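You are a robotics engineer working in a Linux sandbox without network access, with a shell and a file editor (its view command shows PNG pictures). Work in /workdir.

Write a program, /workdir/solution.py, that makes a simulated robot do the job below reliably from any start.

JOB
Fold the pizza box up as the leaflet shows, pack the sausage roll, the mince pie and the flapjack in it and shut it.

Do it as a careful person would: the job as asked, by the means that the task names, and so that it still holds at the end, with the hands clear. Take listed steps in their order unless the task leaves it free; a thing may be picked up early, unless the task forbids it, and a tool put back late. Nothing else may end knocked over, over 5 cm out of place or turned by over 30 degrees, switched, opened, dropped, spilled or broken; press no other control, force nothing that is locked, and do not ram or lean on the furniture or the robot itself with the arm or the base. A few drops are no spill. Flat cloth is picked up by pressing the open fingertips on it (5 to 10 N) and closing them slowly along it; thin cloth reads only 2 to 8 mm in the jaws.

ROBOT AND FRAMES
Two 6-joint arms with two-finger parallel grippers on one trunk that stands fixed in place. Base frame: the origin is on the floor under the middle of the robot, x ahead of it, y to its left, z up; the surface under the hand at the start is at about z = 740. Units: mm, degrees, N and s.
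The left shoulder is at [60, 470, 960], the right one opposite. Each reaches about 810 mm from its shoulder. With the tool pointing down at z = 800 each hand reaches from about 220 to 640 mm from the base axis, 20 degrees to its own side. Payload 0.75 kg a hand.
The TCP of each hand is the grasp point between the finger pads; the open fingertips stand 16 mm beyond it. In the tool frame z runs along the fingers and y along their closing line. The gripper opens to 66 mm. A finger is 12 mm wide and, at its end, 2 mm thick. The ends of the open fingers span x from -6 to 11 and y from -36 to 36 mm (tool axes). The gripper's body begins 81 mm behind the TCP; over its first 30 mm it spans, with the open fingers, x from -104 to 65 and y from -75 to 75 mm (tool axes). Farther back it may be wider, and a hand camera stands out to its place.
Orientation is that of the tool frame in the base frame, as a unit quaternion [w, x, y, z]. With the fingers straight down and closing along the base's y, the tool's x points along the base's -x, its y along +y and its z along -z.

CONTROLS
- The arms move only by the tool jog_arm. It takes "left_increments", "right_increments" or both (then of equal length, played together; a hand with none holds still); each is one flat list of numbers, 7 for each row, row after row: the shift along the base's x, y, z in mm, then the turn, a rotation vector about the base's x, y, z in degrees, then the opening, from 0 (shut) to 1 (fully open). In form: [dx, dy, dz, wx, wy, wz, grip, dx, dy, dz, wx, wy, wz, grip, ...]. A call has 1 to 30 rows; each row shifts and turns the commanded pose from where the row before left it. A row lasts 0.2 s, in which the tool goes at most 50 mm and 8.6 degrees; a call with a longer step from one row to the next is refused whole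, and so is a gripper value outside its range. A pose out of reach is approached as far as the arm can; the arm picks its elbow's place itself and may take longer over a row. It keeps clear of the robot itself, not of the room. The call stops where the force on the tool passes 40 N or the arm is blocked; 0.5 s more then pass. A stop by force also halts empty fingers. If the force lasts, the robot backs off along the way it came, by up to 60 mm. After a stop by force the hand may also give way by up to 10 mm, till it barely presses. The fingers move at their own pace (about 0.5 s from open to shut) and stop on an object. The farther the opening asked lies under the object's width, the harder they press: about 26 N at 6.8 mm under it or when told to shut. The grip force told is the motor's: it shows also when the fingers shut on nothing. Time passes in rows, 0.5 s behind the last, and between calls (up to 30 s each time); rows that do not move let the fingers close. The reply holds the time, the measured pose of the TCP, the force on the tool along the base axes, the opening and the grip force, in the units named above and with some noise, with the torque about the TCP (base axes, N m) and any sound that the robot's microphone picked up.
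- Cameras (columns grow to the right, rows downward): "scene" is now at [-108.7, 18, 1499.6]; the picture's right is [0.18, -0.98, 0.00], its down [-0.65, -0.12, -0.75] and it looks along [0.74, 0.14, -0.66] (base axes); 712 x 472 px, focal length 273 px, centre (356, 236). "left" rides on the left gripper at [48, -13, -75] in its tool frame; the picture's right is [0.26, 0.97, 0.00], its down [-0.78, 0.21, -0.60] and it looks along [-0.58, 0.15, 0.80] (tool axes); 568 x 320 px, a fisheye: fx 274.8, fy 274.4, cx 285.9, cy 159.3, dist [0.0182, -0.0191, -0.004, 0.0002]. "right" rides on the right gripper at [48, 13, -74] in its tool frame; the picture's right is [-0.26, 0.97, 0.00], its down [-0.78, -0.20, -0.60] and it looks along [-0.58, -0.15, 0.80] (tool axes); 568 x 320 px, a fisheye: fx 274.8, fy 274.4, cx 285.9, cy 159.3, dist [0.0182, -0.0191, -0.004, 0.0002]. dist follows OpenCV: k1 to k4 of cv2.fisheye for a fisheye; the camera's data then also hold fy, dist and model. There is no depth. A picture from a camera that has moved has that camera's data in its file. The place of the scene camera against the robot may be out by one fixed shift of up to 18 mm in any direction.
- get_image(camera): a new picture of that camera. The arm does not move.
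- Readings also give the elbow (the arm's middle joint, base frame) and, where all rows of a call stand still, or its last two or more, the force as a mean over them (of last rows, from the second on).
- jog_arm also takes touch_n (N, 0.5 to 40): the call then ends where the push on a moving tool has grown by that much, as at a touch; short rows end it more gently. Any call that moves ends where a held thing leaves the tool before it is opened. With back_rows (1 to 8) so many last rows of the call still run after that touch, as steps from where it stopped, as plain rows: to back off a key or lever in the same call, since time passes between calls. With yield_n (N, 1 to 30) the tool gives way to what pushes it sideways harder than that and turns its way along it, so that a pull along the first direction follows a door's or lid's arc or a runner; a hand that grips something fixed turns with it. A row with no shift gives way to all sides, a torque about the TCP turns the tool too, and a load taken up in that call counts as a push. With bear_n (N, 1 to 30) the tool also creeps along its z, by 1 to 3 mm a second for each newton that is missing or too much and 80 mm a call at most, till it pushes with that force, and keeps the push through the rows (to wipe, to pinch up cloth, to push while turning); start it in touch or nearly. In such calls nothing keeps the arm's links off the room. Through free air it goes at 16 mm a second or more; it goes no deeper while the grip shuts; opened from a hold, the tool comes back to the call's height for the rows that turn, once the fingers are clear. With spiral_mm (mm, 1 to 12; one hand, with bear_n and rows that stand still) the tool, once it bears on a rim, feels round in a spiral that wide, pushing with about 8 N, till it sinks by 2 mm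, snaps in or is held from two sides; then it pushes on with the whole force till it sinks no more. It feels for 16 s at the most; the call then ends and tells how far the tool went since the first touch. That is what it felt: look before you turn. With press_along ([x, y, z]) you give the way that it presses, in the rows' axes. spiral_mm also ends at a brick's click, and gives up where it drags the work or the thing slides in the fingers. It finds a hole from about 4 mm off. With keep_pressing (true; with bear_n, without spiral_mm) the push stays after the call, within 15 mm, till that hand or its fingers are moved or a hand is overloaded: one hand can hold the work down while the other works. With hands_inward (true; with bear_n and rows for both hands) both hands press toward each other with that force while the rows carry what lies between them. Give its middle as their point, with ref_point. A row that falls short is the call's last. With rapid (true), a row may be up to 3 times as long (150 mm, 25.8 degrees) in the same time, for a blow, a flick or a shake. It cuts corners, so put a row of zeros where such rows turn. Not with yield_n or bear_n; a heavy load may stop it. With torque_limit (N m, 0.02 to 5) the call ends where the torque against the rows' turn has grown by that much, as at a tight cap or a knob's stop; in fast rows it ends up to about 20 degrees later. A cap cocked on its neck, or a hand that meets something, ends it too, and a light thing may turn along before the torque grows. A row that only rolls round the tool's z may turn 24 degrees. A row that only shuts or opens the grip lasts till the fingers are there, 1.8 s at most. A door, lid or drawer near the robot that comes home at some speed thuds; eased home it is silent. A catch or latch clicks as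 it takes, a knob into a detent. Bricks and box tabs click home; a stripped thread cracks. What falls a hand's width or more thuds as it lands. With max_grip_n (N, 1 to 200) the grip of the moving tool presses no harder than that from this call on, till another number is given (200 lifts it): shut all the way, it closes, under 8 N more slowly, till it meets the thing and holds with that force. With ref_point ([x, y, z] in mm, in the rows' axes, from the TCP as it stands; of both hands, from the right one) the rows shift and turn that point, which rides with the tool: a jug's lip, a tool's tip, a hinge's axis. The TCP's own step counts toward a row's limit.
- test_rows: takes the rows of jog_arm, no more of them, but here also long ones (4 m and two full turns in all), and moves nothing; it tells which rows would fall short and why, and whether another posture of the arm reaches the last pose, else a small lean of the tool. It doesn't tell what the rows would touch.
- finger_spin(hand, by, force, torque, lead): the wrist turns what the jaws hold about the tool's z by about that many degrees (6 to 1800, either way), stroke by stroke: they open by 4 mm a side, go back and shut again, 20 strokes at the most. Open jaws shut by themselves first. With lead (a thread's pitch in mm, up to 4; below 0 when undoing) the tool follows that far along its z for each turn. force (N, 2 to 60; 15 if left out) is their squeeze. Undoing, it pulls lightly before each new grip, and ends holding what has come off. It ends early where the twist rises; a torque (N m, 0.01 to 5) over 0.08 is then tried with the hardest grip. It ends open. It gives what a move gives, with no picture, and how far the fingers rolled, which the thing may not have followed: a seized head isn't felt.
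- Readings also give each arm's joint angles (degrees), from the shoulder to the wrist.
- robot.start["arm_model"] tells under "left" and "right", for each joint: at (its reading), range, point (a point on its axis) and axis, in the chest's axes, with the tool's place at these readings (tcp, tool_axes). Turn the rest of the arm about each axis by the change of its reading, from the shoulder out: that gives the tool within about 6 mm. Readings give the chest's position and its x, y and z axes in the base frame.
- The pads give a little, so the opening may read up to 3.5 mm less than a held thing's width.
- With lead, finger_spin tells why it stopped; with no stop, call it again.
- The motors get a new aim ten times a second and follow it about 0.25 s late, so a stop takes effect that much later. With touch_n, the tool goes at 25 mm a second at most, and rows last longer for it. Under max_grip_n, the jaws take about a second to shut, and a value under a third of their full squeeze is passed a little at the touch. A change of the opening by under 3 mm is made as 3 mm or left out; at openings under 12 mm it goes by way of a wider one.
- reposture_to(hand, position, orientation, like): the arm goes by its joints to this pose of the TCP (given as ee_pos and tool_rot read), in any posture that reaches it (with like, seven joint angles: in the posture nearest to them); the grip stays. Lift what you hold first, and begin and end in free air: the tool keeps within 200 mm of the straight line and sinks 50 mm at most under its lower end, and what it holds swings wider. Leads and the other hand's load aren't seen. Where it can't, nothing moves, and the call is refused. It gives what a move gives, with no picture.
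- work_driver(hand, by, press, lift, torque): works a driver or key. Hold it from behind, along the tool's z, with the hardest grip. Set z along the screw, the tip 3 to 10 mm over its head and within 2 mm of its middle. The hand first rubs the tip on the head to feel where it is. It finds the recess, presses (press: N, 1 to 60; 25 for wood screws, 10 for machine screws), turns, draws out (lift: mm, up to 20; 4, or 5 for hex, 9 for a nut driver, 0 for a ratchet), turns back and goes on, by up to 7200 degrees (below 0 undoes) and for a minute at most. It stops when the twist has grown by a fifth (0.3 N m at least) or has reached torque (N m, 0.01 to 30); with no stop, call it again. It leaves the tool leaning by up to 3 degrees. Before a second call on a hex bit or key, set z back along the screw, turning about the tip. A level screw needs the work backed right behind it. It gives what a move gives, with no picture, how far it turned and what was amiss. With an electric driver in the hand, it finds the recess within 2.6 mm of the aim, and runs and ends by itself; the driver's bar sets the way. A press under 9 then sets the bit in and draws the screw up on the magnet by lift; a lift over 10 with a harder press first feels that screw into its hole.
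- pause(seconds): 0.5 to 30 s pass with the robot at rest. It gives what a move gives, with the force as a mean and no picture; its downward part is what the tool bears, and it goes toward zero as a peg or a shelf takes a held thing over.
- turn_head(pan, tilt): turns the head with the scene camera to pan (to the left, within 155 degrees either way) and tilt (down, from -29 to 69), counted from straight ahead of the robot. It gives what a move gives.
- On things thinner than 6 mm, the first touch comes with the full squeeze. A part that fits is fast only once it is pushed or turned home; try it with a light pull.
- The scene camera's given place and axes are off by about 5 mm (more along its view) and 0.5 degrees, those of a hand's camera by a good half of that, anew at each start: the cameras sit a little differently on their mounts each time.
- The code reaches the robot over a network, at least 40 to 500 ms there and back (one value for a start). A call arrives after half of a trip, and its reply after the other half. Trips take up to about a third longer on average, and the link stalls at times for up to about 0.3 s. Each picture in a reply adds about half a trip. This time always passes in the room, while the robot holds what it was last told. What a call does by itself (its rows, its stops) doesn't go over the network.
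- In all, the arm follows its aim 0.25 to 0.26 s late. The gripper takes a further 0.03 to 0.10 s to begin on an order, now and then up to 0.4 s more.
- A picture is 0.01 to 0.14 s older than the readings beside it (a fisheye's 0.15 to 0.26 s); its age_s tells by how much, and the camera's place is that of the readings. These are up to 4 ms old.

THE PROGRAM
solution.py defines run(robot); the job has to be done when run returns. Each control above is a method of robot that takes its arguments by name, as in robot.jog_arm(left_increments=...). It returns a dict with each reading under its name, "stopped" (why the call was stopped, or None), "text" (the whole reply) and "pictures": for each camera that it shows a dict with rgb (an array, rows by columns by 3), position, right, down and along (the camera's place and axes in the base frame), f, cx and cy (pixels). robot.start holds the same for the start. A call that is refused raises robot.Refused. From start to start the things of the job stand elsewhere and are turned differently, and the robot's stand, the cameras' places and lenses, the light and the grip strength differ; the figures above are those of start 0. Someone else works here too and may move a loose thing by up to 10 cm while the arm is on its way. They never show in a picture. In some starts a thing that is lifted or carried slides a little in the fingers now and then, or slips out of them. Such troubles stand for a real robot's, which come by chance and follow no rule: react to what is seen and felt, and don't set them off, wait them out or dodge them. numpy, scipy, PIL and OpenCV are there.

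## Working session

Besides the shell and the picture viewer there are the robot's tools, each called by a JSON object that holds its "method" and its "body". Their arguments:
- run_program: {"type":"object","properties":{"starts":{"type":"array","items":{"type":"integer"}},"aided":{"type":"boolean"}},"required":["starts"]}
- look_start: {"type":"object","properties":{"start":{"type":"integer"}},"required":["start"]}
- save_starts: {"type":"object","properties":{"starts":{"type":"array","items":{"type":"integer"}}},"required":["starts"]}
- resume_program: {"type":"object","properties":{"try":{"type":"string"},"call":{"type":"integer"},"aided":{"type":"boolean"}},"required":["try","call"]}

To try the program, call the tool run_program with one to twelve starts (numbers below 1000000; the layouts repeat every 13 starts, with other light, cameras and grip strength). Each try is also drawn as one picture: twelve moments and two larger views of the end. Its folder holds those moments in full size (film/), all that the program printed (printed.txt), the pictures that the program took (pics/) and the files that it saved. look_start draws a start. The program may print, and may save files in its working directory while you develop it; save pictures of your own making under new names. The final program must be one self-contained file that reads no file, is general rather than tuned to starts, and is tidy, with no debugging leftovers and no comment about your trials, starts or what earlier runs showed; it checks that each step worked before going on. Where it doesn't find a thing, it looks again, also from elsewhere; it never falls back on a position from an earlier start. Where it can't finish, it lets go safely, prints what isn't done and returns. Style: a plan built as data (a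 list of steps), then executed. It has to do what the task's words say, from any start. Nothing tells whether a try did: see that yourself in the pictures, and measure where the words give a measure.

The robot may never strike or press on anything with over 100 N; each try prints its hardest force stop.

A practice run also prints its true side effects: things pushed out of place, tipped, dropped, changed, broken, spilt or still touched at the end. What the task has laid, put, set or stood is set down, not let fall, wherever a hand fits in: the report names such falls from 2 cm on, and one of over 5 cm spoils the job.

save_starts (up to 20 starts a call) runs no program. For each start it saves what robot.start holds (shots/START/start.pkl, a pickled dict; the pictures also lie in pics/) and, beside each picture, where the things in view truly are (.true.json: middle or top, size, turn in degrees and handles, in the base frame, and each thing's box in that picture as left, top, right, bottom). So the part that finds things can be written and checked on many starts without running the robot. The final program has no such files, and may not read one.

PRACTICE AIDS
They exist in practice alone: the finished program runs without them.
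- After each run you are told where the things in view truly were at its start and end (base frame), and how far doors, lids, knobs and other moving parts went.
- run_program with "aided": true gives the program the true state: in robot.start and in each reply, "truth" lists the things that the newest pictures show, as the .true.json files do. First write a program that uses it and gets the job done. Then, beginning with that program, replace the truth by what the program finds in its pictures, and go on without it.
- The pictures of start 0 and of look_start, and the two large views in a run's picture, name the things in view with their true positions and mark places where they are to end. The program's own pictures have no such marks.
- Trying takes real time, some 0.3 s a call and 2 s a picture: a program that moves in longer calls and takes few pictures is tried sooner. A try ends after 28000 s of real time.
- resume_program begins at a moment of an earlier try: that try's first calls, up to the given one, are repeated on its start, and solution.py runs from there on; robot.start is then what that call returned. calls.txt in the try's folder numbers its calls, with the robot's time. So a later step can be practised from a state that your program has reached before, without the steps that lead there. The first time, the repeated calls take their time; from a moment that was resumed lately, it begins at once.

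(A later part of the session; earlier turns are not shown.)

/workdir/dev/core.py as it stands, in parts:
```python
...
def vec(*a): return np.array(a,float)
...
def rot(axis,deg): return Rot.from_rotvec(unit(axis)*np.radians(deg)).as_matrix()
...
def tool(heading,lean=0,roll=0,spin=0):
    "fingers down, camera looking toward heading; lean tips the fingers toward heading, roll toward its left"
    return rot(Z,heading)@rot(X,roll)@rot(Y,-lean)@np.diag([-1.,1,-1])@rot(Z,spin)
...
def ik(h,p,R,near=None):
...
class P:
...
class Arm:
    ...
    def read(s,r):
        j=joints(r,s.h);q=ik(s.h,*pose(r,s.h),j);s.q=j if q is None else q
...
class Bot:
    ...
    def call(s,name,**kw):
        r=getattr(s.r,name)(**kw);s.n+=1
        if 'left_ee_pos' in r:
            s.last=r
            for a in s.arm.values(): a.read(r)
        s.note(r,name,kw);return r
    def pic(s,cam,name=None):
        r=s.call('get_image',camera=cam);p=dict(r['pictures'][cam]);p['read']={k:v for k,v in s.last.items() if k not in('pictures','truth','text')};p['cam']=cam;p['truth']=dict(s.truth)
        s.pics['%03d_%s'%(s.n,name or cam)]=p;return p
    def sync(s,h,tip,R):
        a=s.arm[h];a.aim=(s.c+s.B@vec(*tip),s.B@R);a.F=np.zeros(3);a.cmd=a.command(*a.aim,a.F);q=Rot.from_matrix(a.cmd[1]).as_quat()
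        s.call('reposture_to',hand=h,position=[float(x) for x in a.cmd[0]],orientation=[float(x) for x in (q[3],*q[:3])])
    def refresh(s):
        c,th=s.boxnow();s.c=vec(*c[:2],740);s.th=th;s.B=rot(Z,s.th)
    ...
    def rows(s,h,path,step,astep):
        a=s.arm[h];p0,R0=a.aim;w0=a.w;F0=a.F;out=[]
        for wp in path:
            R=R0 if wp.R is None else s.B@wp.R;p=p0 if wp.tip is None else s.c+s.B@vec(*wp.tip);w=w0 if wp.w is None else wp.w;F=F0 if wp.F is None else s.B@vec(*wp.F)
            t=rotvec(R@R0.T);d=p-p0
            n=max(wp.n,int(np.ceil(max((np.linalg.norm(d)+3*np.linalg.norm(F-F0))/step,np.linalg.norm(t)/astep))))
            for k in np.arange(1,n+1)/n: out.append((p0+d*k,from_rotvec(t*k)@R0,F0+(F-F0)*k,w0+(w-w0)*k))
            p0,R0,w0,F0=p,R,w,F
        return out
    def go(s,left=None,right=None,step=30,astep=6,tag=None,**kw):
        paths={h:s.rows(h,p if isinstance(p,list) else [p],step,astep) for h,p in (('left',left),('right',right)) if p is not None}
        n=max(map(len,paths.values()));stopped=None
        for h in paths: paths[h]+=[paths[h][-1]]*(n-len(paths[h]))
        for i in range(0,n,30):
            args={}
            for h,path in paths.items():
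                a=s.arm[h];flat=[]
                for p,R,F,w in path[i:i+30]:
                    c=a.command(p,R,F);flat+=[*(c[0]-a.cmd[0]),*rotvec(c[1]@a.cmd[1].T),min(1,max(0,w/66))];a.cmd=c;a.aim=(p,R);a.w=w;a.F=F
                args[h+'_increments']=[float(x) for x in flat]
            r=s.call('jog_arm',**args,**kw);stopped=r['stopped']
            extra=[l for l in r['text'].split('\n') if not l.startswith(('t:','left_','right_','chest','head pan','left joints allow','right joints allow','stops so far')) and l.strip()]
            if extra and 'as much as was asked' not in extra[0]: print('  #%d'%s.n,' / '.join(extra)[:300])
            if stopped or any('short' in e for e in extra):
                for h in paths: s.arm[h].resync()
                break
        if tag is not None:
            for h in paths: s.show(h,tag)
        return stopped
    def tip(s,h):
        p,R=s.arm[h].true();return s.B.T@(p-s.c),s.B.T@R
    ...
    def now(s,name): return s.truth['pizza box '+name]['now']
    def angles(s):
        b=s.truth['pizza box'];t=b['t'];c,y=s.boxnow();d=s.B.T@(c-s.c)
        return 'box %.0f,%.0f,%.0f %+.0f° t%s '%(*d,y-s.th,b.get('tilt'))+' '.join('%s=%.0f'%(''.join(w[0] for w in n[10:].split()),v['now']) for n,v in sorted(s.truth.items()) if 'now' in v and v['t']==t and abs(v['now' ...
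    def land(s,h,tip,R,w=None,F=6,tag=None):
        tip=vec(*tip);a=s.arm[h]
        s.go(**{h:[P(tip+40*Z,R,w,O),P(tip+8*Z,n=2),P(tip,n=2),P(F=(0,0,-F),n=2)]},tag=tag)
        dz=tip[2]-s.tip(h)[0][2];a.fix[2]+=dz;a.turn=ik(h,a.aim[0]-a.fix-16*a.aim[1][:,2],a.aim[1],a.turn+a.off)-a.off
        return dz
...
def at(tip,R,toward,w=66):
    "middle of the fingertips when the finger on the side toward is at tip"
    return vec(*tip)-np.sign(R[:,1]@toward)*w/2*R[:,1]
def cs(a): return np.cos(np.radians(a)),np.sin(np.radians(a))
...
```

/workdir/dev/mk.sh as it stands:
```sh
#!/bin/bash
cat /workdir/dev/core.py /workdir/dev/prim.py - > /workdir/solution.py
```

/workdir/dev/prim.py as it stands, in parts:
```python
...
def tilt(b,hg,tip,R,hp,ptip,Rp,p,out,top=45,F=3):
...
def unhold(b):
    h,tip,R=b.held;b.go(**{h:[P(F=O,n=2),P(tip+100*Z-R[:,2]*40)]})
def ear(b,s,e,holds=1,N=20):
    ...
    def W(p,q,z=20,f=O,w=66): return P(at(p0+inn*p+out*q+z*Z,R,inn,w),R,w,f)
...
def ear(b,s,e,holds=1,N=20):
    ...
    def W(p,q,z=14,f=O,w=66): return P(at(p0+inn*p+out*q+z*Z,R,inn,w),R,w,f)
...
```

```bash
cd /workdir; cat >> dev/prim.py <<'E'
def hold(b,h,u,v,F=20,lean=None,w=20):
    R=tool(-80,lean or 40) if h=='left' else tool(80,lean or 35)
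    b.land(h,(u,v,6),R,w,F);b.held=(h,vec(u,v,6),R)
def dd(a): c,s=cs(a);return vec(0,-c,s)
def nn(a): c,s=cs(a);return vec(0,s,c)
BACK=vec(0,-86.6,1.5)
def frame(z,y): return np.c_[np.cross(y,z),y,z]
def raise_lid(b,holds=1):
    R=tool(0,10,25);out=-Y
    def arc(a,r,f=0): return P(at(BACK+r*dd(a)-2*nn(a),R,out),R,66,f*nn(a))
    a0=b.now('back wall')
    b.go(right=[P(arc(0,265).tip+90*Z,R,66),arc(a0-6,265),arc(a0-5,236)],tag='under')
    b.go(right=[arc(a,222,1) for a in range(15,96,5)],tag='up')
    for _ in range(holds): b.call('pause',seconds=30)
    b.go(right=[arc(a,222) for a in (85,75,65,55,45,35)]+[arc(35,275),arc(50,290)],tag='off')
def wing_pose(s,bw,psi,phi,g=20,along=120,r=20):
    H=BACK+45.1*dd(bw);e=s*X*cs(phi)[0]+nn(psi)*cs(phi)[1];m=-s*X*cs(phi)[1]+nn(psi)*cs(phi)[0]
    z=-cs(g)[0]*dd(psi)-cs(g)[1]*e;R=frame(z,m)
    if R[:,0]@e>0: R=frame(z,-m)
    return H+along*dd(psi)+s*77*X+r*e,R
def wing(b,s,top=110,holds=0):
    bw=b.now('back wall');psi=bw+b.now('lid');W=lambda phi,w,back=0:(lambda p,R:P(p-back*R[:,2],R,w,O))(*wing_pose(s,bw,psi,phi))
    b.go(right=[W(0,66,70),W(0,66)],tag='at');b.go(right=[P(w=0),P(n=2)],tag='grip')
    b.go(right=[W(a,0) for a in range(10,top+1,10)],tag='turn')
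    for _ in range(holds): b.call('pause',seconds=30)
    b.go(right=[W(a,0) for a in (top-15,top-30,60)]+[P(w=40),P(n=2),W(60,40,70)],tag='off')
def flap_pose(bw,psi,phi,lean=20,r=14):
    return BACK+45.1*dd(bw)+162.3*dd(psi)+r*dd(psi+phi),tool(0,lean,90-psi-phi)
def flap(b,top=110,holds=0):
    bw=b.now('back wall');psi=bw+b.now('lid');W=lambda phi,w,back=0,low=0:(lambda p,R:P(p-back*R[:,2],R,w,O))(*flap_pose(bw-low,psi-low,phi))
    b.go(right=[W(0,66,60),W(0,66)],tag='at');b.go(right=[P(w=0),P(n=2)],tag='grip')
    b.go(right=[W(a,0,0,a/8) for a in range(10,top+1,10)],tag='turn')
    for _ in range(holds): b.call('pause',seconds=30)
    b.go(right=[W(a,0) for a in (top-25,60)]+[P(w=40),P(n=2),W(60,40,70)],tag='off')
E
cat > /tmp/t.py <<'E'
exec(open('/workdir/dev/core.py').read());exec(open('/workdir/dev/prim.py').read())
c=vec(400,-57,740)
def q(h,tip,R): 
    r=ik(h,c+vec(*tip)-16*R[:,2],R);return None if r is None else r.round().astype(int).tolist()
for s in(-1,1):
  for g in (10,20,30): print(s,g,[q('right',*wing_pose(s,48,48,phi,g)) for phi in(0,35,70,110)])
for lean in (0,20,35): print('flap',lean,[q('right',*flap_pose(48-phi/8,48-phi/8,phi,lean)) for phi in(0,35,70,110)])
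R=tool(0,10,25);print([q('right',at(BACK+r*dd(a),R,-Y),R) for a,r in((5,265),(45,222),(95,222))])
E
python /tmp/t.py
```

```text
-1 10 [[20, -4, 147, 77, 35, 138], [24, -5, 142, 60, 33, -167], [25, -2, 135, 47, 39, -119], [22, 4, 127, 44, 48, -79]]
-1 20 [[25, -7, 154, 103, 26, 118], [33, -9, 145, 49, 20, -149], [32, -4, 133, 27, 35, -96], [26, 6, 121, 30, 53, -64]]
-1 30 [[34, -8, 159, 149, 23, 80], [43, -10, 146, -2, 11, -91], [39, -3, 130, 7, 37, -72], [30, 9, 114, 19, 60, -53]]
1 10 [[9, 35, 85, 45, 72, -14], [12, 32, 86, 40, 69, -43], [15, 27, 92, 37, 62, -75], [16, 20, 102, 40, 51, -117]]
1 20 [[9, 42, 73, 43, 85, -10], [14, 37, 74, 33, 81, -36], [18, 29, 85, 26, 68, -65], [21, 19, 102, 26, 48, -102]]
1 30 [[9, 51, 59, 41, 99, -6], [16, 44, 61, 28, 94, -32], [21, 32, 77, 17, 76, -57], [26, 18, 100, 10, 47, -87]]
flap 0 [[6, 8, 119, 50, 60, -24], [21, 8, 110, 12, 59, 15], [35, 18, 99, -16, 75, 41], [45, 38, 86, -35, 99, 54]]
flap 20 [[9, -2, 135, 70, 37, -38], [27, -2, 126, 1, 34, 28], [42, 10, 115, -33, 57, 57], [51, 31, 102, -48, 85, 63]]
flap 35 [[16, -6, 145, 109, 23, -72], [33, -6, 136, -35, 18, 67], [47, 6, 126, -53, 49, 77], [55, 27, 114, -61, 77, 73]]
[[0, 18, 131, 53, 31, -44], [20, 1, 120, 29, 44, 4], [43, 13, 91, 13, 52, 40]]
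```

```bash
cd /workdir; python - <<'E'
s=open('dev/prim.py').read()
s=s.replace("b.go(right=[W(0,66,70),W(0,66)],tag='at');b.go(right=[P(w=0),P(n=2)],tag='grip')\n    b.go(right=[W(a,0) for a in range(10,top+1,10)]","b.go(right=[W(60,66,80),W(40,66,60),W(40,66)],tag='at');b.go(right=[P(w=0),P(n=2)],tag='grip')\n    b.go(right=[W(a,0) for a in range(50,top+1,10)]").replace("g=20,along=120,r=20","g=15,along=120,r=22")
open('dev/prim.py','w').write(s)
E
dev/mk.sh <<'E'
def exp(b):
    b.sync('right',(-20,-150,150),tool(80,20));b.sync('left',(0,150,150),tool(-80,20));b.refresh()
    b.land('left',(0,83,48),tool(-80,20),30,12);b.go(left=[P(F=O),P((0,60,110))],tag='press top')
    hold(b,'left',0,15,20,25)
    ear(b,-1,-1,1);ear(b,1,-1,1);unhold(b);b.go(right=P((0,-150,120),tool(80,20)));b.refresh()
    print('MARK',b.n,b.c,b.th)
    tilt(b,'left',(-82,40,20),tool(-90,30),'right',(0,-115,5),tool(80,35),(0,-86.6,0),-Y,35)
    hold(b,'left',0,15,20,25)
    raise_lid(b);b.pic('left');unhold(b)
    print('MARK',b.n,b.c,b.th)
E
```

```text
(no output)
```

{"method": "resume_program", "body": {"try": "034_start4", "call": 92, "aided": true}}

```text
start 4: the program ran to its end; ended at 593 s after 28 calls; force stops 1, the hardest at 60 N; side effects: none; picture: runs/035_start4/film.png
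truly, at the start (base frame, mm): pizza box middle [397.0, -62.0, 742.0], turned 180.0 degrees; sausage roll middle [317.0, 378.0, 759.0], turned -167.0 degrees; pizza box inside top [397.0, -63.0, 743.0], turned 180.0 degrees; mince pie middle [330.0, 294.0, 759.0], turned -171.0 degrees; flapjack middle [343.0, 210.0, 757.0], turned -176.0 degrees; pizza box right front ear middle [294.0, 51.0, 742.0], turned to 0.0 degrees (shut 90.0, open 0.0); pizza box right side middle [293.0, -61.0, 742.0], turned to -0.0 degrees (shut 90.0, open 0.0); pizza box front wall middle [398.0, 48.0, 742.0], turned to -0.0 degrees (shut 90.0, open 0.0); pizza box wall top middle [398.0, 74.0, 742.0], turned to 0.0 degrees (shut 90.0, open 0.0); pizza box inner wall middle [398.0, 99.0, 742.0], turned to 0.0 degrees (shut 90.0, open 0.0); slate board middle [330.0, 294.0, 744.0], turned -171.0 degrees; pizza box right back ear middle [293.0, -170.0, 742.0], turned to -0.0 degrees (shut 90.0, open 0.0); pizza box back wall middle [397.0, -171.0, 742.0], turned to -0.0 degrees (shut 90.0, open 0.0); pizza box left front ear middle [502.0, 49.0, 742.0], turned to 0.0 degrees (shut 90.0, open 0.0); pizza box left side middle [501.0, -62.0, 742.0], turned to -0.0 degrees (shut 90.0, open 0.0); pizza box left back ear middle [501.0, -171.0, 742.0], turned to -0.0 degrees (shut 90.0, open 0.0)
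truly, at the end (base frame, mm): pizza box middle [408.0, -63.0, 742.0], turned 180.0 degrees; sausage roll middle [317.0, 378.0, 759.0], turned -167.0 degrees; pizza box inside top [408.0, -65.0, 743.0], turned 180.0 degrees; mince pie middle [330.0, 294.0, 759.0], turned -171.0 degrees; flapjack middle [343.0, 210.0, 757.0], turned -176.0 degrees; pizza box wall top middle [409.0, 20.0, 787.0], turned to 80.3 degrees (shut 90.0, open 0.0); pizza box inner wall middle [409.0, 17.0, 765.0], turned to 98.7 degrees (shut 90.0, open 0.0); pizza box front wall middle [409.0, 24.0, 764.0], turned to 89.4 degrees (shut 90.0, open 0.0); pizza box right front ear middle [355.0, 20.0, 765.0], turned to 89.7 degrees (shut 90.0, open 0.0); pizza box left side middle [490.0, -63.0, 764.0], turned to 89.4 degrees (shut 90.0, open 0.0); pizza box right side middle [326.0, -63.0, 764.0], turned to 88.6 degrees (shut 90.0, open 0.0); pizza box left back ear middle [465.0, -153.0, 764.0], turned to 75.9 degrees (shut 90.0, open 0.0); pizza box right back ear middle [350.0, -156.0, 764.0], turned to 68.3 degrees (shut 90.0, open 0.0); pizza box back wall middle [408.0, -172.0, 741.0], turned to -0.0 degrees (shut 90.0, open 0.0); pizza box lid middle [408.0, -276.0, 745.0], turned to 2.3 degrees (shut 90.0, open 0.0); pizza box lid flap middle [407.0, -376.0, 749.0], turned to 0.0 degrees (shut 90.0, open 0.0)
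truly, parts that move: pizza box right front ear turns from 90 (shut) to 0 (open) degrees: 0 at the start, 0 to 90 on the way, 89.7 at the end; pizza box right side turns from 90 (shut) to 0 (open) degrees: -0 at the start, -0 to 91.7 on the way, 88.6 at the end; pizza box front wall turns from 90 (shut) to 0 (open) degrees: -0 at the start, -0 to 90.6 on the way, 89.4 at the end; pizza box wall top turns from 90 (shut) to 0 (open) degrees: 0 at the start, 0 to 96.6 on the way, 80.3 at the end; pizza box inner wall turns from 90 (shut) to 0 (open) degrees: 0 at the start, 0 to 109.4 on the way, 98.7 at the end; pizza box right back ear turns from 90 (shut) to 0 (open) degrees: -0 at the start, -11.1 to 136.5 on the way, 68.3 at the end; pizza box back wall turns from 90 (shut) to 0 (open) degrees: -0 at the start, -0.1 to 11.4 on the way, -0 at the end; pizza box left front ear turns from 90 (shut) to 0 (open) degrees: 0 at the start, 0 to 102.1 on the way, 89.6 at the end
#4 press top l [ -0.4  60.  110.7] e [-0.4  0.   0.7] F [ 1 -1 -6] w 29.7 0.2 box 1,-1,1 +0° t0 fw=89 iw=99 lbe=-1 lfe=90 ls=89 rbe=-11 rfe=90 rs=89 wt=80
#6 ear r [-27.4 -70.4  13.9] e [ 0.  -2.1 -0.3] F [-3 -6  5] w 40.2 0.0 box 1,-1,1 +0° t0 fw=89 iw=99 lbe=-1 lfe=90 ls=89 rbe=124 rfe=90 rs=89 wt=80
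#8 tap r [-61.1 -69.9  33.7] e [-0.2 -1.7 -0.4] F [-6 -6  3] w 40.5 0.9 box 1,-1,1 +0° t0 fw=90 iw=99 lfe=90 ls=89 rbe=78 rfe=90 rs=92 wt=80
#9 off r [-82.4 -87.9  73.9] e [ 0.5  0.3 -0.2] F [ 4  6 -5] w 40.2 0.1 box 1,-1,1 +0° t0 fw=90 iw=99 lbe=-1 lfe=90 ls=89 rbe=68 rfe=90 rs=91 wt=80
#10 ear r [ 29.5 -69.8  15.2] e [ 2.1 -1.5  1. ] F [-7 -8  3] w 40.2 0.0 box 1,-1,1 +0° t0 fw=90 iw=99 lbe=126 lfe=90 ls=89 rbe=68 rfe=90 rs=91 wt=80
#12 tap r [ 64.5 -68.5  35. ] e [ 3.6 -0.3  0.9] F [14  8 -6] w 40.8 2.7 box 0,-1,1 -0° t0 fw=90 iw=99 lbe=76 lfe=90 llw=1 ls=89 rbe=68 rfe=90 rs=91 wt=80
#13 off r [ 85.2 -88.1  73.9] e [ 2.2  0.1 -0.2] F [10  6 -5] w 40.2 0.1 box 0,-1,1 -0° t0 fw=90 iw=99 lbe=76 lfe=90 llw=1 ls=89 rbe=68 rfe=90 rs=91 wt=80
MARK 15 [404. -59. 740.] -1.85917900082773
#18 grip l [-79.9  37.4  22.2] e [ 2.1 -2.6  2.2] F [-2  5  6] w 1.8 33.0 box -0,2,2 +1° t0 fw=89 iw=99 lbe=76 llw=1 rbe=68 rfe=90 rs=89 wt=80
#19 tilt l [-72.8  11.1 101.7] e [ 9.2  4.6 12.5] F [-8 20  7] w 2.1 33.2 box 4,-13,53 +1° t27 bw=11 fw=89 iw=99 lbe=76 llw=1 l=16 rbe=68 rfe=90 rs=88 wt=80
   back box 4,-3,2 +2° t0 fw=89 iw=99 lbe=76 lfe=90 l=2 rbe=68 rfe=90 rs=89 wt=80
  #23 stopped in row 19 (right hand): the force on the tool passed its limit at 60 N (the readings are from after the stop); the commanded pose is now the measured one
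#23 under r [   3.6 -321.    12.5] e [0. 0. 0.] F [-4 -2 11] w 65.4 0.1 box 0,-1,1 +0° t0 fw=89 iw=99 lbe=76 lfe=90 ls=89 l=2 rbe=68 rfe=90 rs=89 wt=80
#24 up r [ -2.3 -36.1 235.6] e [-2.3  3.3 -1.2] F [-2 -2  2] w 66.0 0.0 box 0,-1,1 +0° t0 fw=89 iw=99 lbe=76 lfe=90 ls=89 l=2 rbe=68 rfe=90 rs=89 wt=80
#26 off r [  -0.5 -244.5  232.1] e [-0.5  0.2 -4.2] F [ 1  0 -5] w 66.0 0.2 box 0,-1,2 +0° t0 fw=89 iw=99 lbe=76 lfe=90 ls=89 l=2 rbe=68 rfe=90 rs=89 wt=80
MARK 28 [408. -62. 740.] 0.0
```

```bash
cd /workdir; python - <<'E'
s=open('dev/prim.py').read()
s=s.replace("""    a0=b.now('back wall')
    b.go(right=[P(arc(0,265)""","""    a0=b.now('back wall')
    if a0<7: raise SystemExit('lid not up')
    b.go(right=[P(arc(0,265)""")
s=s.replace("        for h in paths: paths[h]+=","        for h in paths: paths[h]+=")
open('dev/prim.py','w').write(s)
s=open('dev/core.py').read()
s=s.replace("        a=s.arm[h];p0,R0=a.aim;w0=a.w;F0=a.F;out=[]\n        for wp in path:\n","        a=s.arm[h];p0,R0=a.aim;w0=a.w;F0=a.F;out=[]\n        for wp in path:\n            if wp.tip is not None and wp.tip[2]<0: raise SystemExit('BELOW TABLE %s'%(wp.tip,))\n")
open('dev/core.py','w').write(s)
E
dev/mk.sh <<'E'
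def exp(b):
    b.sync('right',(-20,-150,150),tool(80,20));b.sync('left',(0,150,150),tool(-80,20));b.refresh()
    tilt(b,'left',(-82,40,20),tool(-90,35),'right',(0,-98,5),tool(80,30),(0,-86.6,0),-Y,40)
    hold(b,'left',0,15,20,25)
    raise_lid(b);b.pic('left')
    print('MARK',b.n,b.c,b.th)
    wing(b,1);b.pic('left');wing(b,-1);b.pic('left');flap(b);b.pic('left');unhold(b)
    print('MARK',b.n,b.c,b.th)
E
```

```text
(no output)
```

{"method": "resume_program", "body": {"try": "035_start4", "call": 107, "aided": true}}

```text
start 4: the program ran to its end; ended at 540 s after 5 calls; force stops 0; side effects: bake box back is still touched; bake box right side is still touched; bake box roll is still touched; picture: runs/036_start4/film.png
truly, at the start (base frame, mm): pizza box middle [397.0, -62.0, 742.0], turned 180.0 degrees; sausage roll middle [317.0, 378.0, 759.0], turned -167.0 degrees; pizza box inside top [397.0, -63.0, 743.0], turned 180.0 degrees; mince pie middle [330.0, 294.0, 759.0], turned -171.0 degrees; flapjack middle [343.0, 210.0, 757.0], turned -176.0 degrees; pizza box right front ear middle [294.0, 51.0, 742.0], turned to 0.0 degrees (shut 90.0, open 0.0); pizza box right side middle [293.0, -61.0, 742.0], turned to -0.0 degrees (shut 90.0, open 0.0); pizza box front wall middle [398.0, 48.0, 742.0], turned to -0.0 degrees (shut 90.0, open 0.0); pizza box wall top middle [398.0, 74.0, 742.0], turned to 0.0 degrees (shut 90.0, open 0.0); pizza box inner wall middle [398.0, 99.0, 742.0], turned to 0.0 degrees (shut 90.0, open 0.0); slate board middle [330.0, 294.0, 744.0], turned -171.0 degrees; pizza box right back ear middle [293.0, -170.0, 742.0], turned to -0.0 degrees (shut 90.0, open 0.0); pizza box back wall middle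 [397.0, -171.0, 742.0], turned to -0.0 degrees (shut 90.0, open 0.0); pizza box left front ear middle [502.0, 49.0, 742.0], turned to 0.0 degrees (shut 90.0, open 0.0); pizza box left side middle [501.0, -62.0, 742.0], turned to -0.0 degrees (shut 90.0, open 0.0); pizza box left back ear middle [501.0, -171.0, 742.0], turned to -0.0 degrees (shut 90.0, open 0.0)
truly, at the end (base frame, mm): pizza box middle [404.0, -57.0, 741.0], turned 179.0 degrees; sausage roll middle [317.0, 378.0, 759.0], turned -167.0 degrees; pizza box inside top [404.0, -58.0, 743.0], turned 179.0 degrees; mince pie middle [330.0, 294.0, 759.0], turned -171.0 degrees; flapjack middle [343.0, 210.0, 757.0], turned -176.0 degrees; pizza box back wall middle [402.0, -166.0, 741.0], turned to -0.0 degrees (shut 90.0, open 0.0); pizza box right front ear middle [352.0, 28.0, 765.0], turned to 89.6 degrees (shut 90.0, open 0.0); pizza box right side middle [322.0, -55.0, 764.0], turned to 88.7 degrees (shut 90.0, open 0.0); pizza box right back ear middle [344.0, -149.0, 764.0], turned to 67.7 degrees (shut 90.0, open 0.0); pizza box left back ear middle [459.0, -147.0, 764.0], turned to 75.9 degrees (shut 90.0, open 0.0); pizza box inner wall middle [405.0, 23.0, 765.0], turned to 98.7 degrees (shut 90.0, open 0.0); pizza box wall top middle [405.0, 27.0, 787.0], turned to 80.2 degrees (shut 90.0, open 0.0); pizza box front wall middle [405.0, 30.0, 764.0], turned to 89.4 degrees (shut 90.0, open 0.0); pizza box lid middle [400.0, -270.0, 742.0], turned to 0.1 degrees (shut 90.0, open 0.0); pizza box right lid wing middle [305.0, -271.0, 742.0], turned to 0.0 degrees (shut 90.0, open 0.0); pizza box left front ear middle [458.0, 26.0, 764.0], turned to 89.6 degrees (shut 90.0, open 0.0)
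truly, parts that move: pizza box right front ear turns from 90 (shut) to 0 (open) degrees: 0 at the start, 0 to 89.6 on the way, 89.6 at the end; pizza box right side turns from 90 (shut) to 0 (open) degrees: -0 at the start, -0 to 91.7 on the way, 88.7 at the end; pizza box front wall turns from 90 (shut) to 0 (open) degrees: -0 at the start, -0 to 89.5 on the way, 89.4 at the end; pizza box wall top turns from 90 (shut) to 0 (open) degrees: 0 at the start, 0 to 80.2 on the way, 80.2 at the end; pizza box inner wall turns from 90 (shut) to 0 (open) degrees: 0 at the start, 0 to 98.9 on the way, 98.7 at the end; pizza box right back ear turns from 90 (shut) to 0 (open) degrees: -0 at the start, -11.1 to 136.5 on the way, 67.7 at the end; pizza box back wall turns from 90 (shut) to 0 (open) degrees: -0 at the start, -0.1 to 0.1 on the way, -0 at the end; pizza box left front ear turns from 90 (shut) to 0 (open) degrees: 0 at the start, 0 to 89.6 on the way, 89.6 at the end
#5 grip l [-80.7  37.6  22.8] e [ 1.3 -2.4  2.8] F [-1  1  6] w 1.8 29.7 box -0,2,1 +1° t0 fw=89 iw=99 lbe=76 ls=89 rbe=68 rfe=90 rs=89 wt=80
EXIT UNREACHABLE left [322.  -57.8 837. ]
```

```bash
cd /workdir; cat >> dev/prim.py <<'E'
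FRONT=vec(0,83.3,14);RF=tool(0,10)
def grip_front(b):
    b.go(left=[P(FRONT+70*Z,RF,40,O),P(FRONT),P(w=0),P(n=2),P(F=(0,0,-10),n=2)],tag='front')
def free_front(b): b.go(left=[P(F=O),P(w=40),P(n=2),P(FRONT+90*Z)])
def raise_lid(b,holds=1):
    R=tool(0,10,25);out=-Y;p=vec(0,88,0)
    def arc(a,r,f=0): return P(at(BACK+r*dd(a)-2*nn(a),R,out),R,66,f*nn(a))
    Q=lambda a:P(p+rot(X,-a)@(FRONT-p),rot(X,-a)@RF,0,(0,0,-3),n=3)
    b.go(left=Q(12),right=[P(arc(0,280).tip+100*Z,R,66)],tag='tipped')
    b.go(right=[arc(7,275),arc(8,238)],tag='under')
    b.go(left=[Q(0),P(F=(0,0,-10))],right=[arc(8,232,0),P(n=3)],tag='lowered')
    b.go(right=[arc(a,222,1) for a in range(15,96,5)],tag='up')
    for _ in range(holds): b.call('pause',seconds=30)
    b.go(right=[arc(a,222) for a in (85,75,65,55,45,35)]+[arc(35,275),arc(50,290)],tag='off')
E
dev/mk.sh <<'E'
def exp(b):
    b.sync('right',(-20,-200,150),tool(0,10));b.sync('left',(0,100,150),tool(0,10));b.refresh()
    grip_front(b)
    raise_lid(b);b.pic('scene');b.refresh()
    print('MARK',b.n,b.c,b.th)
    if b.now('back wall')<25: return
    wing(b,1);wing(b,-1);b.pic('scene');flap(b);b.pic('scene');free_front(b)
    print('MARK',b.n,b.c,b.th)
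E
```

```text
(no output)
```

{"method": "resume_program", "body": {"try": "035_start4", "call": 107, "aided": true}}

```text
start 4: the program ran to its end; ended at 582 s after 10 calls; force stops 0; side effects: bake box front is still touched; bake box inner is still touched; picture: runs/037_start4/film.png
truly, at the start (base frame, mm): pizza box middle [397.0, -62.0, 742.0], turned 180.0 degrees; sausage roll middle [317.0, 378.0, 759.0], turned -167.0 degrees; pizza box inside top [397.0, -63.0, 743.0], turned 180.0 degrees; mince pie middle [330.0, 294.0, 759.0], turned -171.0 degrees; flapjack middle [343.0, 210.0, 757.0], turned -176.0 degrees; pizza box right front ear middle [294.0, 51.0, 742.0], turned to 0.0 degrees (shut 90.0, open 0.0); pizza box right side middle [293.0, -61.0, 742.0], turned to -0.0 degrees (shut 90.0, open 0.0); pizza box front wall middle [398.0, 48.0, 742.0], turned to -0.0 degrees (shut 90.0, open 0.0); pizza box wall top middle [398.0, 74.0, 742.0], turned to 0.0 degrees (shut 90.0, open 0.0); pizza box inner wall middle [398.0, 99.0, 742.0], turned to 0.0 degrees (shut 90.0, open 0.0); slate board middle [330.0, 294.0, 744.0], turned -171.0 degrees; pizza box right back ear middle [293.0, -170.0, 742.0], turned to -0.0 degrees (shut 90.0, open 0.0); pizza box back wall middle [397.0, -171.0, 742.0], turned to -0.0 degrees (shut 90.0, open 0.0); pizza box left front ear middle [502.0, 49.0, 742.0], turned to 0.0 degrees (shut 90.0, open 0.0); pizza box left side middle [501.0, -62.0, 742.0], turned to -0.0 degrees (shut 90.0, open 0.0); pizza box left back ear middle [501.0, -171.0, 742.0], turned to -0.0 degrees (shut 90.0, open 0.0)
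truly, at the end (base frame, mm): pizza box middle [408.0, -57.0, 742.0], turned 179.0 degrees; sausage roll middle [317.0, 378.0, 759.0], turned -167.0 degrees; pizza box inside top [408.0, -58.0, 743.0], turned 179.0 degrees; mince pie middle [330.0, 294.0, 759.0], turned -171.0 degrees; flapjack middle [343.0, 210.0, 757.0], turned -176.0 degrees; pizza box inner wall middle [410.0, 24.0, 765.0], turned to 99.4 degrees (shut 90.0, open 0.0); pizza box front wall middle [410.0, 30.0, 764.0], turned to 90.0 degrees (shut 90.0, open 0.0); pizza box wall top middle [410.0, 27.0, 787.0], turned to 81.1 degrees (shut 90.0, open 0.0); pizza box right front ear middle [356.0, 28.0, 765.0], turned to 89.6 degrees (shut 90.0, open 0.0); pizza box right side middle [326.0, -55.0, 764.0], turned to 88.8 degrees (shut 90.0, open 0.0); pizza box left side middle [490.0, -58.0, 764.0], turned to 89.4 degrees (shut 90.0, open 0.0); pizza box right back ear middle [348.0, -148.0, 765.0], turned to 68.3 degrees (shut 90.0, open 0.0); pizza box left back ear middle [463.0, -147.0, 765.0], turned to 75.9 degrees (shut 90.0, open 0.0); pizza box lid flap middle [402.0, -358.0, 804.0], turned to 1.3 degrees (shut 90.0, open 0.0); pizza box back wall middle [406.0, -166.0, 742.0], turned to -0.7 degrees (shut 90.0, open 0.0); pizza box lid middle [404.0, -265.0, 769.0], turned to 20.6 degrees (shut 90.0, open 0.0)
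truly, parts that move: pizza box right front ear turns from 90 (shut) to 0 (open) degrees: 0 at the start, 0 to 89.8 on the way, 89.6 at the end; pizza box right side turns from 90 (shut) to 0 (open) degrees: -0 at the start, -0 to 90.7 on the way, 88.8 at the end; pizza box front wall turns from 90 (shut) to 0 (open) degrees: -0 at the start, -0 to 90.3 on the way, 90 at the end; pizza box wall top turns from 90 (shut) to 0 (open) degrees: 0 at the start, 0 to 81.1 on the way, 81.1 at the end; pizza box inner wall turns from 90 (shut) to 0 (open) degrees: 0 at the start, 0 to 100 on the way, 99.4 at the end; pizza box right back ear turns from 90 (shut) to 0 (open) degrees: -0 at the start, -0 to 68.3 on the way, 68.3 at the end; pizza box back wall turns from 90 (shut) to 0 (open) degrees: -0 at the start, -1.3 to -0 on the way, -0.7 at the end; pizza box left front ear turns from 90 (shut) to 0 (open) degrees: 0 at the start, 0 to 89.8 on the way, 89.6 at the end
#3 front l [-0.6 81.8 13.4] e [-0.6 -1.5 -0.6] F [ 5 -5 14] w 8.4 32.8 box 1,0,2 +0° t0 fw=90 iw=100 lbe=76 lfe=90 ls=89 rbe=68 rfe=90 rs=90 wt=80
#4 tipped l [-0.1 86.8 14.2] e [-0.1  0.5 -0.4] F [ 7 -9 -4] w 8.4 33.0 box 1,4,19 +0° t11 fw=90 iw=100 lfe=90 llw=1 ls=89 rfe=90 rs=90 wt=80
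#4 tipped r [   2.3 -337.9  114.3] e [ 2.3 -1.2  0.8] F [1 0 1] w 66.0 0.1 box 1,4,19 +0° t11 fw=90 iw=100 lfe=90 llw=1 ls=89 rfe=90 rs=90 wt=80
#5 under r [  -0.8 -292.5   46.7] e [-0.8  0.2  0.1] F [-5 -1  2] w 66.0 0.0 box -0,5,19 +0° t11 fw=90 iw=100 lfe=90 llw=1 ls=89 l=-2 rfe=90 rs=90 wt=80
#6 lowered l [ 1.6 86.  13.5] e [ 1.6  2.7 -0.5] F [-6  9 12] w 8.4 33.4 box 3,4,1 +1° t0 fw=90 iw=100 lfe=90 llw=1 ls=89 l=5 rfe=90 rs=90 wt=81
#6 lowered r [   0.1 -287.7   45.5] e [ 0.1 -1.  -0.2] F [-5 -2  3] w 66.0 0.0 box 3,4,1 +1° t0 fw=90 iw=100 lfe=90 llw=1 ls=89 l=5 rfe=90 rs=90 wt=81
#7 up r [ -1.7 -36.4 237.6] e [-1.7  2.9  0.8] F [-5 -6 -2] w 66.0 0.0 box 4,4,2 +1° t0 bw=-1 fw=90 iw=99 lbe=76 lfe=90 ls=89 l=21 rbe=68 rfe=90 rs=89 wt=81
#9 off r [  -0.1 -245.3  235.7] e [-0.1 -0.7 -0.6] F [ 2 -1 -6] w 66.0 0.0 box 4,2,2 +1° t0 fw=90 iw=99 lbe=76 lfe=90 ls=89 lf=1 rbe=68 rfe=90 rs=89 wt=81
MARK 10 [408. -57. 740.] -1.0728814190875369
```

```bash
cd /workdir; cat >> dev/prim.py <<'E'
def ear(b,s,e,holds=1,top=130,F=3):
    "s: side (+1 far), e: end (+1 front)"
    h='left' if e>0 else 'right';R1=tool(-90*e,25 if s<0 else 32,-12*s*e);inn=-s*X;out=e*Y;p0=vec(s*82.5,e*83.2,0);r=42 if e>0 else 38
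    def V(p,q,z=10,f=O,w=40): return P(at(p0+inn*p+out*q+z*Z,R1,-inn,w),R1,w,f)
    def arc(a,f):
        c,sn=cs(a);k=2+5*abs(sn);return V(r*sn-k*c,r*c+k*sn,f=(inn*c-out*sn)*f)
    b.go(**{h:[V(-24,r+10,62),V(-24,r)]+[arc(a,2) for a in range(-10,111,10)]+[arc(top,F)]},step=20,tag='ear')
    for _ in range(holds): b.call('pause',seconds=30);print('    ',b.angles())
    b.go(**{h:[arc(a,0) for a in (110,100,90,80,70)]+[V(35,45),V(35,55,62)]},step=20,tag='off')
    if e>0: b.go(**{h:[V(-25,-25,62),V(-25,-25,30),V(-8,-25,30),V(2,-25,30,inn*1.5),P(n=2),V(-15,-25,30),V(-15,-25,70)]},step=20,tag='tap')
E
dev/mk.sh <<'E'
def exp(b):
    b.sync('right',(-20,-200,150),tool(80,20));b.sync('left',(0,100,150),tool(0,10));b.refresh()
    grip_front(b)
    ear(b,-1,-1,3,135);ear(b,1,-1,3,135);b.go(right=P((0,-200,150),tool(0,10)));b.refresh()
    print('MARK',b.n,b.c,b.th)
    raise_lid(b);b.pic('scene');b.refresh()
    print('MARK',b.n,b.c,b.th)
    if b.now('back wall')<25: return
    wing(b,1);wing(b,-1);b.pic('scene');flap(b);b.pic('scene');free_front(b)
    print('MARK',b.n,b.c,b.th)
E
```

```text
(no output)
```

{"method": "resume_program", "body": {"try": "034_start4", "call": 92, "aided": true}}

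```text
start 4: the program ran to its end; ended at 731 s after 36 calls; force stops 0; side effects: none; picture: runs/038_start4/film.png
truly, at the start (base frame, mm): pizza box middle [397.0, -62.0, 742.0], turned 180.0 degrees; sausage roll middle [317.0, 378.0, 759.0], turned -167.0 degrees; pizza box inside top [397.0, -63.0, 743.0], turned 180.0 degrees; mince pie middle [330.0, 294.0, 759.0], turned -171.0 degrees; flapjack middle [343.0, 210.0, 757.0], turned -176.0 degrees; pizza box right front ear middle [294.0, 51.0, 742.0], turned to 0.0 degrees (shut 90.0, open 0.0); pizza box right side middle [293.0, -61.0, 742.0], turned to -0.0 degrees (shut 90.0, open 0.0); pizza box front wall middle [398.0, 48.0, 742.0], turned to -0.0 degrees (shut 90.0, open 0.0); pizza box wall top middle [398.0, 74.0, 742.0], turned to 0.0 degrees (shut 90.0, open 0.0); pizza box inner wall middle [398.0, 99.0, 742.0], turned to 0.0 degrees (shut 90.0, open 0.0); slate board middle [330.0, 294.0, 744.0], turned -171.0 degrees; pizza box right back ear middle [293.0, -170.0, 742.0], turned to -0.0 degrees (shut 90.0, open 0.0); pizza box back wall middle [397.0, -171.0, 742.0], turned to -0.0 degrees (shut 90.0, open 0.0); pizza box left front ear middle [502.0, 49.0, 742.0], turned to 0.0 degrees (shut 90.0, open 0.0); pizza box left side middle [501.0, -62.0, 742.0], turned to -0.0 degrees (shut 90.0, open 0.0); pizza box left back ear middle [501.0, -171.0, 742.0], turned to -0.0 degrees (shut 90.0, open 0.0)
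truly, at the end (base frame, mm): pizza box middle [412.0, -54.0, 741.0], turned -179.0 degrees; sausage roll middle [317.0, 378.0, 759.0], turned -167.0 degrees; pizza box inside top [412.0, -56.0, 743.0], turned -179.0 degrees; mince pie middle [330.0, 294.0, 759.0], turned -171.0 degrees; flapjack middle [343.0, 210.0, 757.0], turned -176.0 degrees; pizza box wall top middle [411.0, 29.0, 787.0], turned to 80.2 degrees (shut 90.0, open 0.0); pizza box lid flap middle [417.0, -309.0, 879.0], turned to 55.0 degrees (shut 90.0, open 0.0); pizza box inner wall middle [411.0, 26.0, 765.0], turned to 98.8 degrees (shut 90.0, open 0.0); pizza box front wall middle [411.0, 33.0, 764.0], turned to 89.4 degrees (shut 90.0, open 0.0); pizza box right front ear middle [358.0, 28.0, 765.0], turned to 89.6 degrees (shut 90.0, open 0.0); pizza box left front ear middle [464.0, 30.0, 765.0], turned to 89.6 degrees (shut 90.0, open 0.0); pizza box right lid wing middle [328.0, -241.0, 824.0], turned to 54.4 degrees (shut 90.0, open 0.0); pizza box right side middle [330.0, -55.0, 764.0], turned to 88.8 degrees (shut 90.0, open 0.0); pizza box lid middle [416.0, -246.0, 812.0], turned to 11.4 degrees (shut 90.0, open 0.0); pizza box left side middle [494.0, -53.0, 764.0], turned to 88.8 degrees (shut 90.0, open 0.0); pizza box left lid wing middle [503.0, -238.0, 824.0], turned to 53.4 degrees (shut 90.0, open 0.0)
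truly, parts that move: pizza box right front ear turns from 90 (shut) to 0 (open) degrees: 0 at the start, 0 to 90 on the way, 89.6 at the end; pizza box right side turns from 90 (shut) to 0 (open) degrees: -0 at the start, -0 to 88.8 on the way, 88.8 at the end; pizza box front wall turns from 90 (shut) to 0 (open) degrees: -0 at the start, -0 to 90.5 on the way, 89.4 at the end; pizza box wall top turns from 90 (shut) to 0 (open) degrees: 0 at the start, 0 to 80.7 on the way, 80.2 at the end; pizza box inner wall turns from 90 (shut) to 0 (open) degrees: 0 at the start, 0 to 100 on the way, 98.8 at the end; pizza box right back ear turns from 90 (shut) to 0 (open) degrees: -0 at the start, -12.6 to -0 on the way, -11.9 at the end; pizza box back wall turns from 90 (shut) to 0 (open) degrees: -0 at the start, -0.1 to 33.3 on the way, 28 at the end; pizza box left front ear turns from 90 (shut) to 0 (open) degrees: 0 at the start, 0 to 89.6 on the way, 89.6 at the end
 [   0.2 -289.6   45. ] e [ 0.2 -2.9 -0.7] F [-6 -3  3] w 66.0 0.0 box 4,5,1 +1° t0 fw=90 iw=100 lbe=94 llw=1 ls=89 l=5 rfe=90 rs=89 wt=81
#18 up r [ -0.3 -40.1 237.6] e [-0.3 -0.8  0.9] F [-6 -8 -2] w 66.0 0.0 box 4,4,2 +1° t0 fw=90 iw=100 lbe=94 llw=1 ls=89 l=30 lf=2 rfe=90 rs=89 wt=81
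#20 off r [   0.1 -245.5  236.2] e [ 0.1 -0.9 -0.1] F [ 0  0 -5] w 66.0 0.1 box 5,3,1 +1° t0 bw=33 fw=90 iw=100 lbe=94 ls=89 l=12 lf=2 rfe=90 rs=89 wt=81
MARK 21 [412. -53. 740.] 0.2864693488417416
#22 at r [  94.4 -198.9  121.2] e [0.5 0.7 0.6] F [2 0 3] w 66.0 0.1 box 0,0,1 +0° t0 bw=33 fw=90 iw=100 lbe=94 llw=1 ls=89 l=12 lf=2 rfe=90 rs=89 wt=81
#23 grip r [  94.6 -199.7  119.3] e [ 0.7 -0.1 -1.3] F [-3 -1  2] w 1.8 33.1 box -1,0,1 -0° t0 bw=33 fw=90 iw=100 lbe=94 llw=37 ls=89 l=12 lf=1 rfe=90 rs=89 wt=81
#24 turn r [  69.  -192.7  125.3] e [-0.4  2.3  0. ] F [ 9  4 -3] w 1.8 33.4 box -1,-1,1 -0° t0 bw=32 fw=90 iw=100 lbe=94 llw=107 ls=89 l=13 lf=1 rfe=90 rs=89 wt=81
#25 off r [  98.4 -234.9  182.6] e [ 1.4 -1.8 -0.3] F [ 2  0 -6] w 39.9 0.0 box -1,-1,1 -0° t0 bw=32 fw=90 iw=100 lbe=94 llw=54 ls=89 l=12 lf=1 rfe=90 rs=89 wt=81
#26 at r [ -94.  -202.2  120.5] e [-0.1 -1.7  0.7] F [-4 -3  2] w 63.9 0.0 box -1,-1,1 -0° t0 fw=90 iw=100 lbe=94 ls=89 l=12 lf=1 rbe=-12 rfe=90 rs=89 wt=81
#27 grip r [ -92.9 -199.8  120. ] e [1.  0.7 0.2] F [-2 -1  1] w 2.1 33.0 box -1,-1,1 +0° t0 fw=90 iw=100 lbe=94 ls=89 l=15 lf=1 rbe=-12 rfe=90 rlw=39 rs=89 wt=81
#28 turn r [ -68.5 -198.4  124.2] e [ 1.  -2.4 -0.2] F [-8 -4  3] w 1.8 32.8 box -1,-1,1 +0° t0 fw=90 iw=100 llw=53 ls=89 l=15 lf=1 rbe=-12 rfe=90 rlw=109 rs=89 wt=81
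#29 off r [ -96.8 -235.8  179.8] e [ 0.3 -1.3 -1.9] F [ 1  2 -6] w 39.9 0.1 box -1,-1,1 +0° t0 bw=28 fw=90 iw=100 lbe=94 ls=89 l=11 lf=1 rfe=90 rlw=54 rs=89 wt=81
#31 at r [  -1.4 -263.4  132.9] e [-1.4 -0.1 -1. ] F [-5  0  2] w 63.9 0.0 box -1,-1,1 +0° t0 fw=90 iw=100 lbe=94 llw=53 ls=89 l=11 lf=1 rfe=90 rlw=54 rs=89 wt=81
#32 grip r [  -0.5 -263.4  132.5] e [-0.5 -0.2 -1.4] F [-5 -1  3] w 1.8 33.7 box -1,-1,1 +0° t0 fw=90 iw=100 lbe=94 llw=53 ls=89 l=10 lf=2 rfe=90 rlw=54 rs=89 wt=81
#33 turn r [  -0.6 -270.2   90.7] e [-0.6 -3.2 -1.2] F [-4 -7  3] w 1.8 33.0 box -0,-1,1 +0° t0 fw=90 iw=100 lbe=94 llw=53 ls=89 l=11 lf=108 rfe=90 rlw=54 rs=89 wt=81
#34 off r [ -23.5 -239.8  202.5] e [ 0.4 -0.  -1.3] F [ 1  0 -5] w 39.9 0.1 box -0,-1,1 +1° t0 fw=90 iw=100 lbe=94 llw=53 ls=89 l=11 lf=55 rfe=90 rlw=54 rs=89 wt=81
MARK 36 [412. -53. 740.] 0.2864693488417416
```

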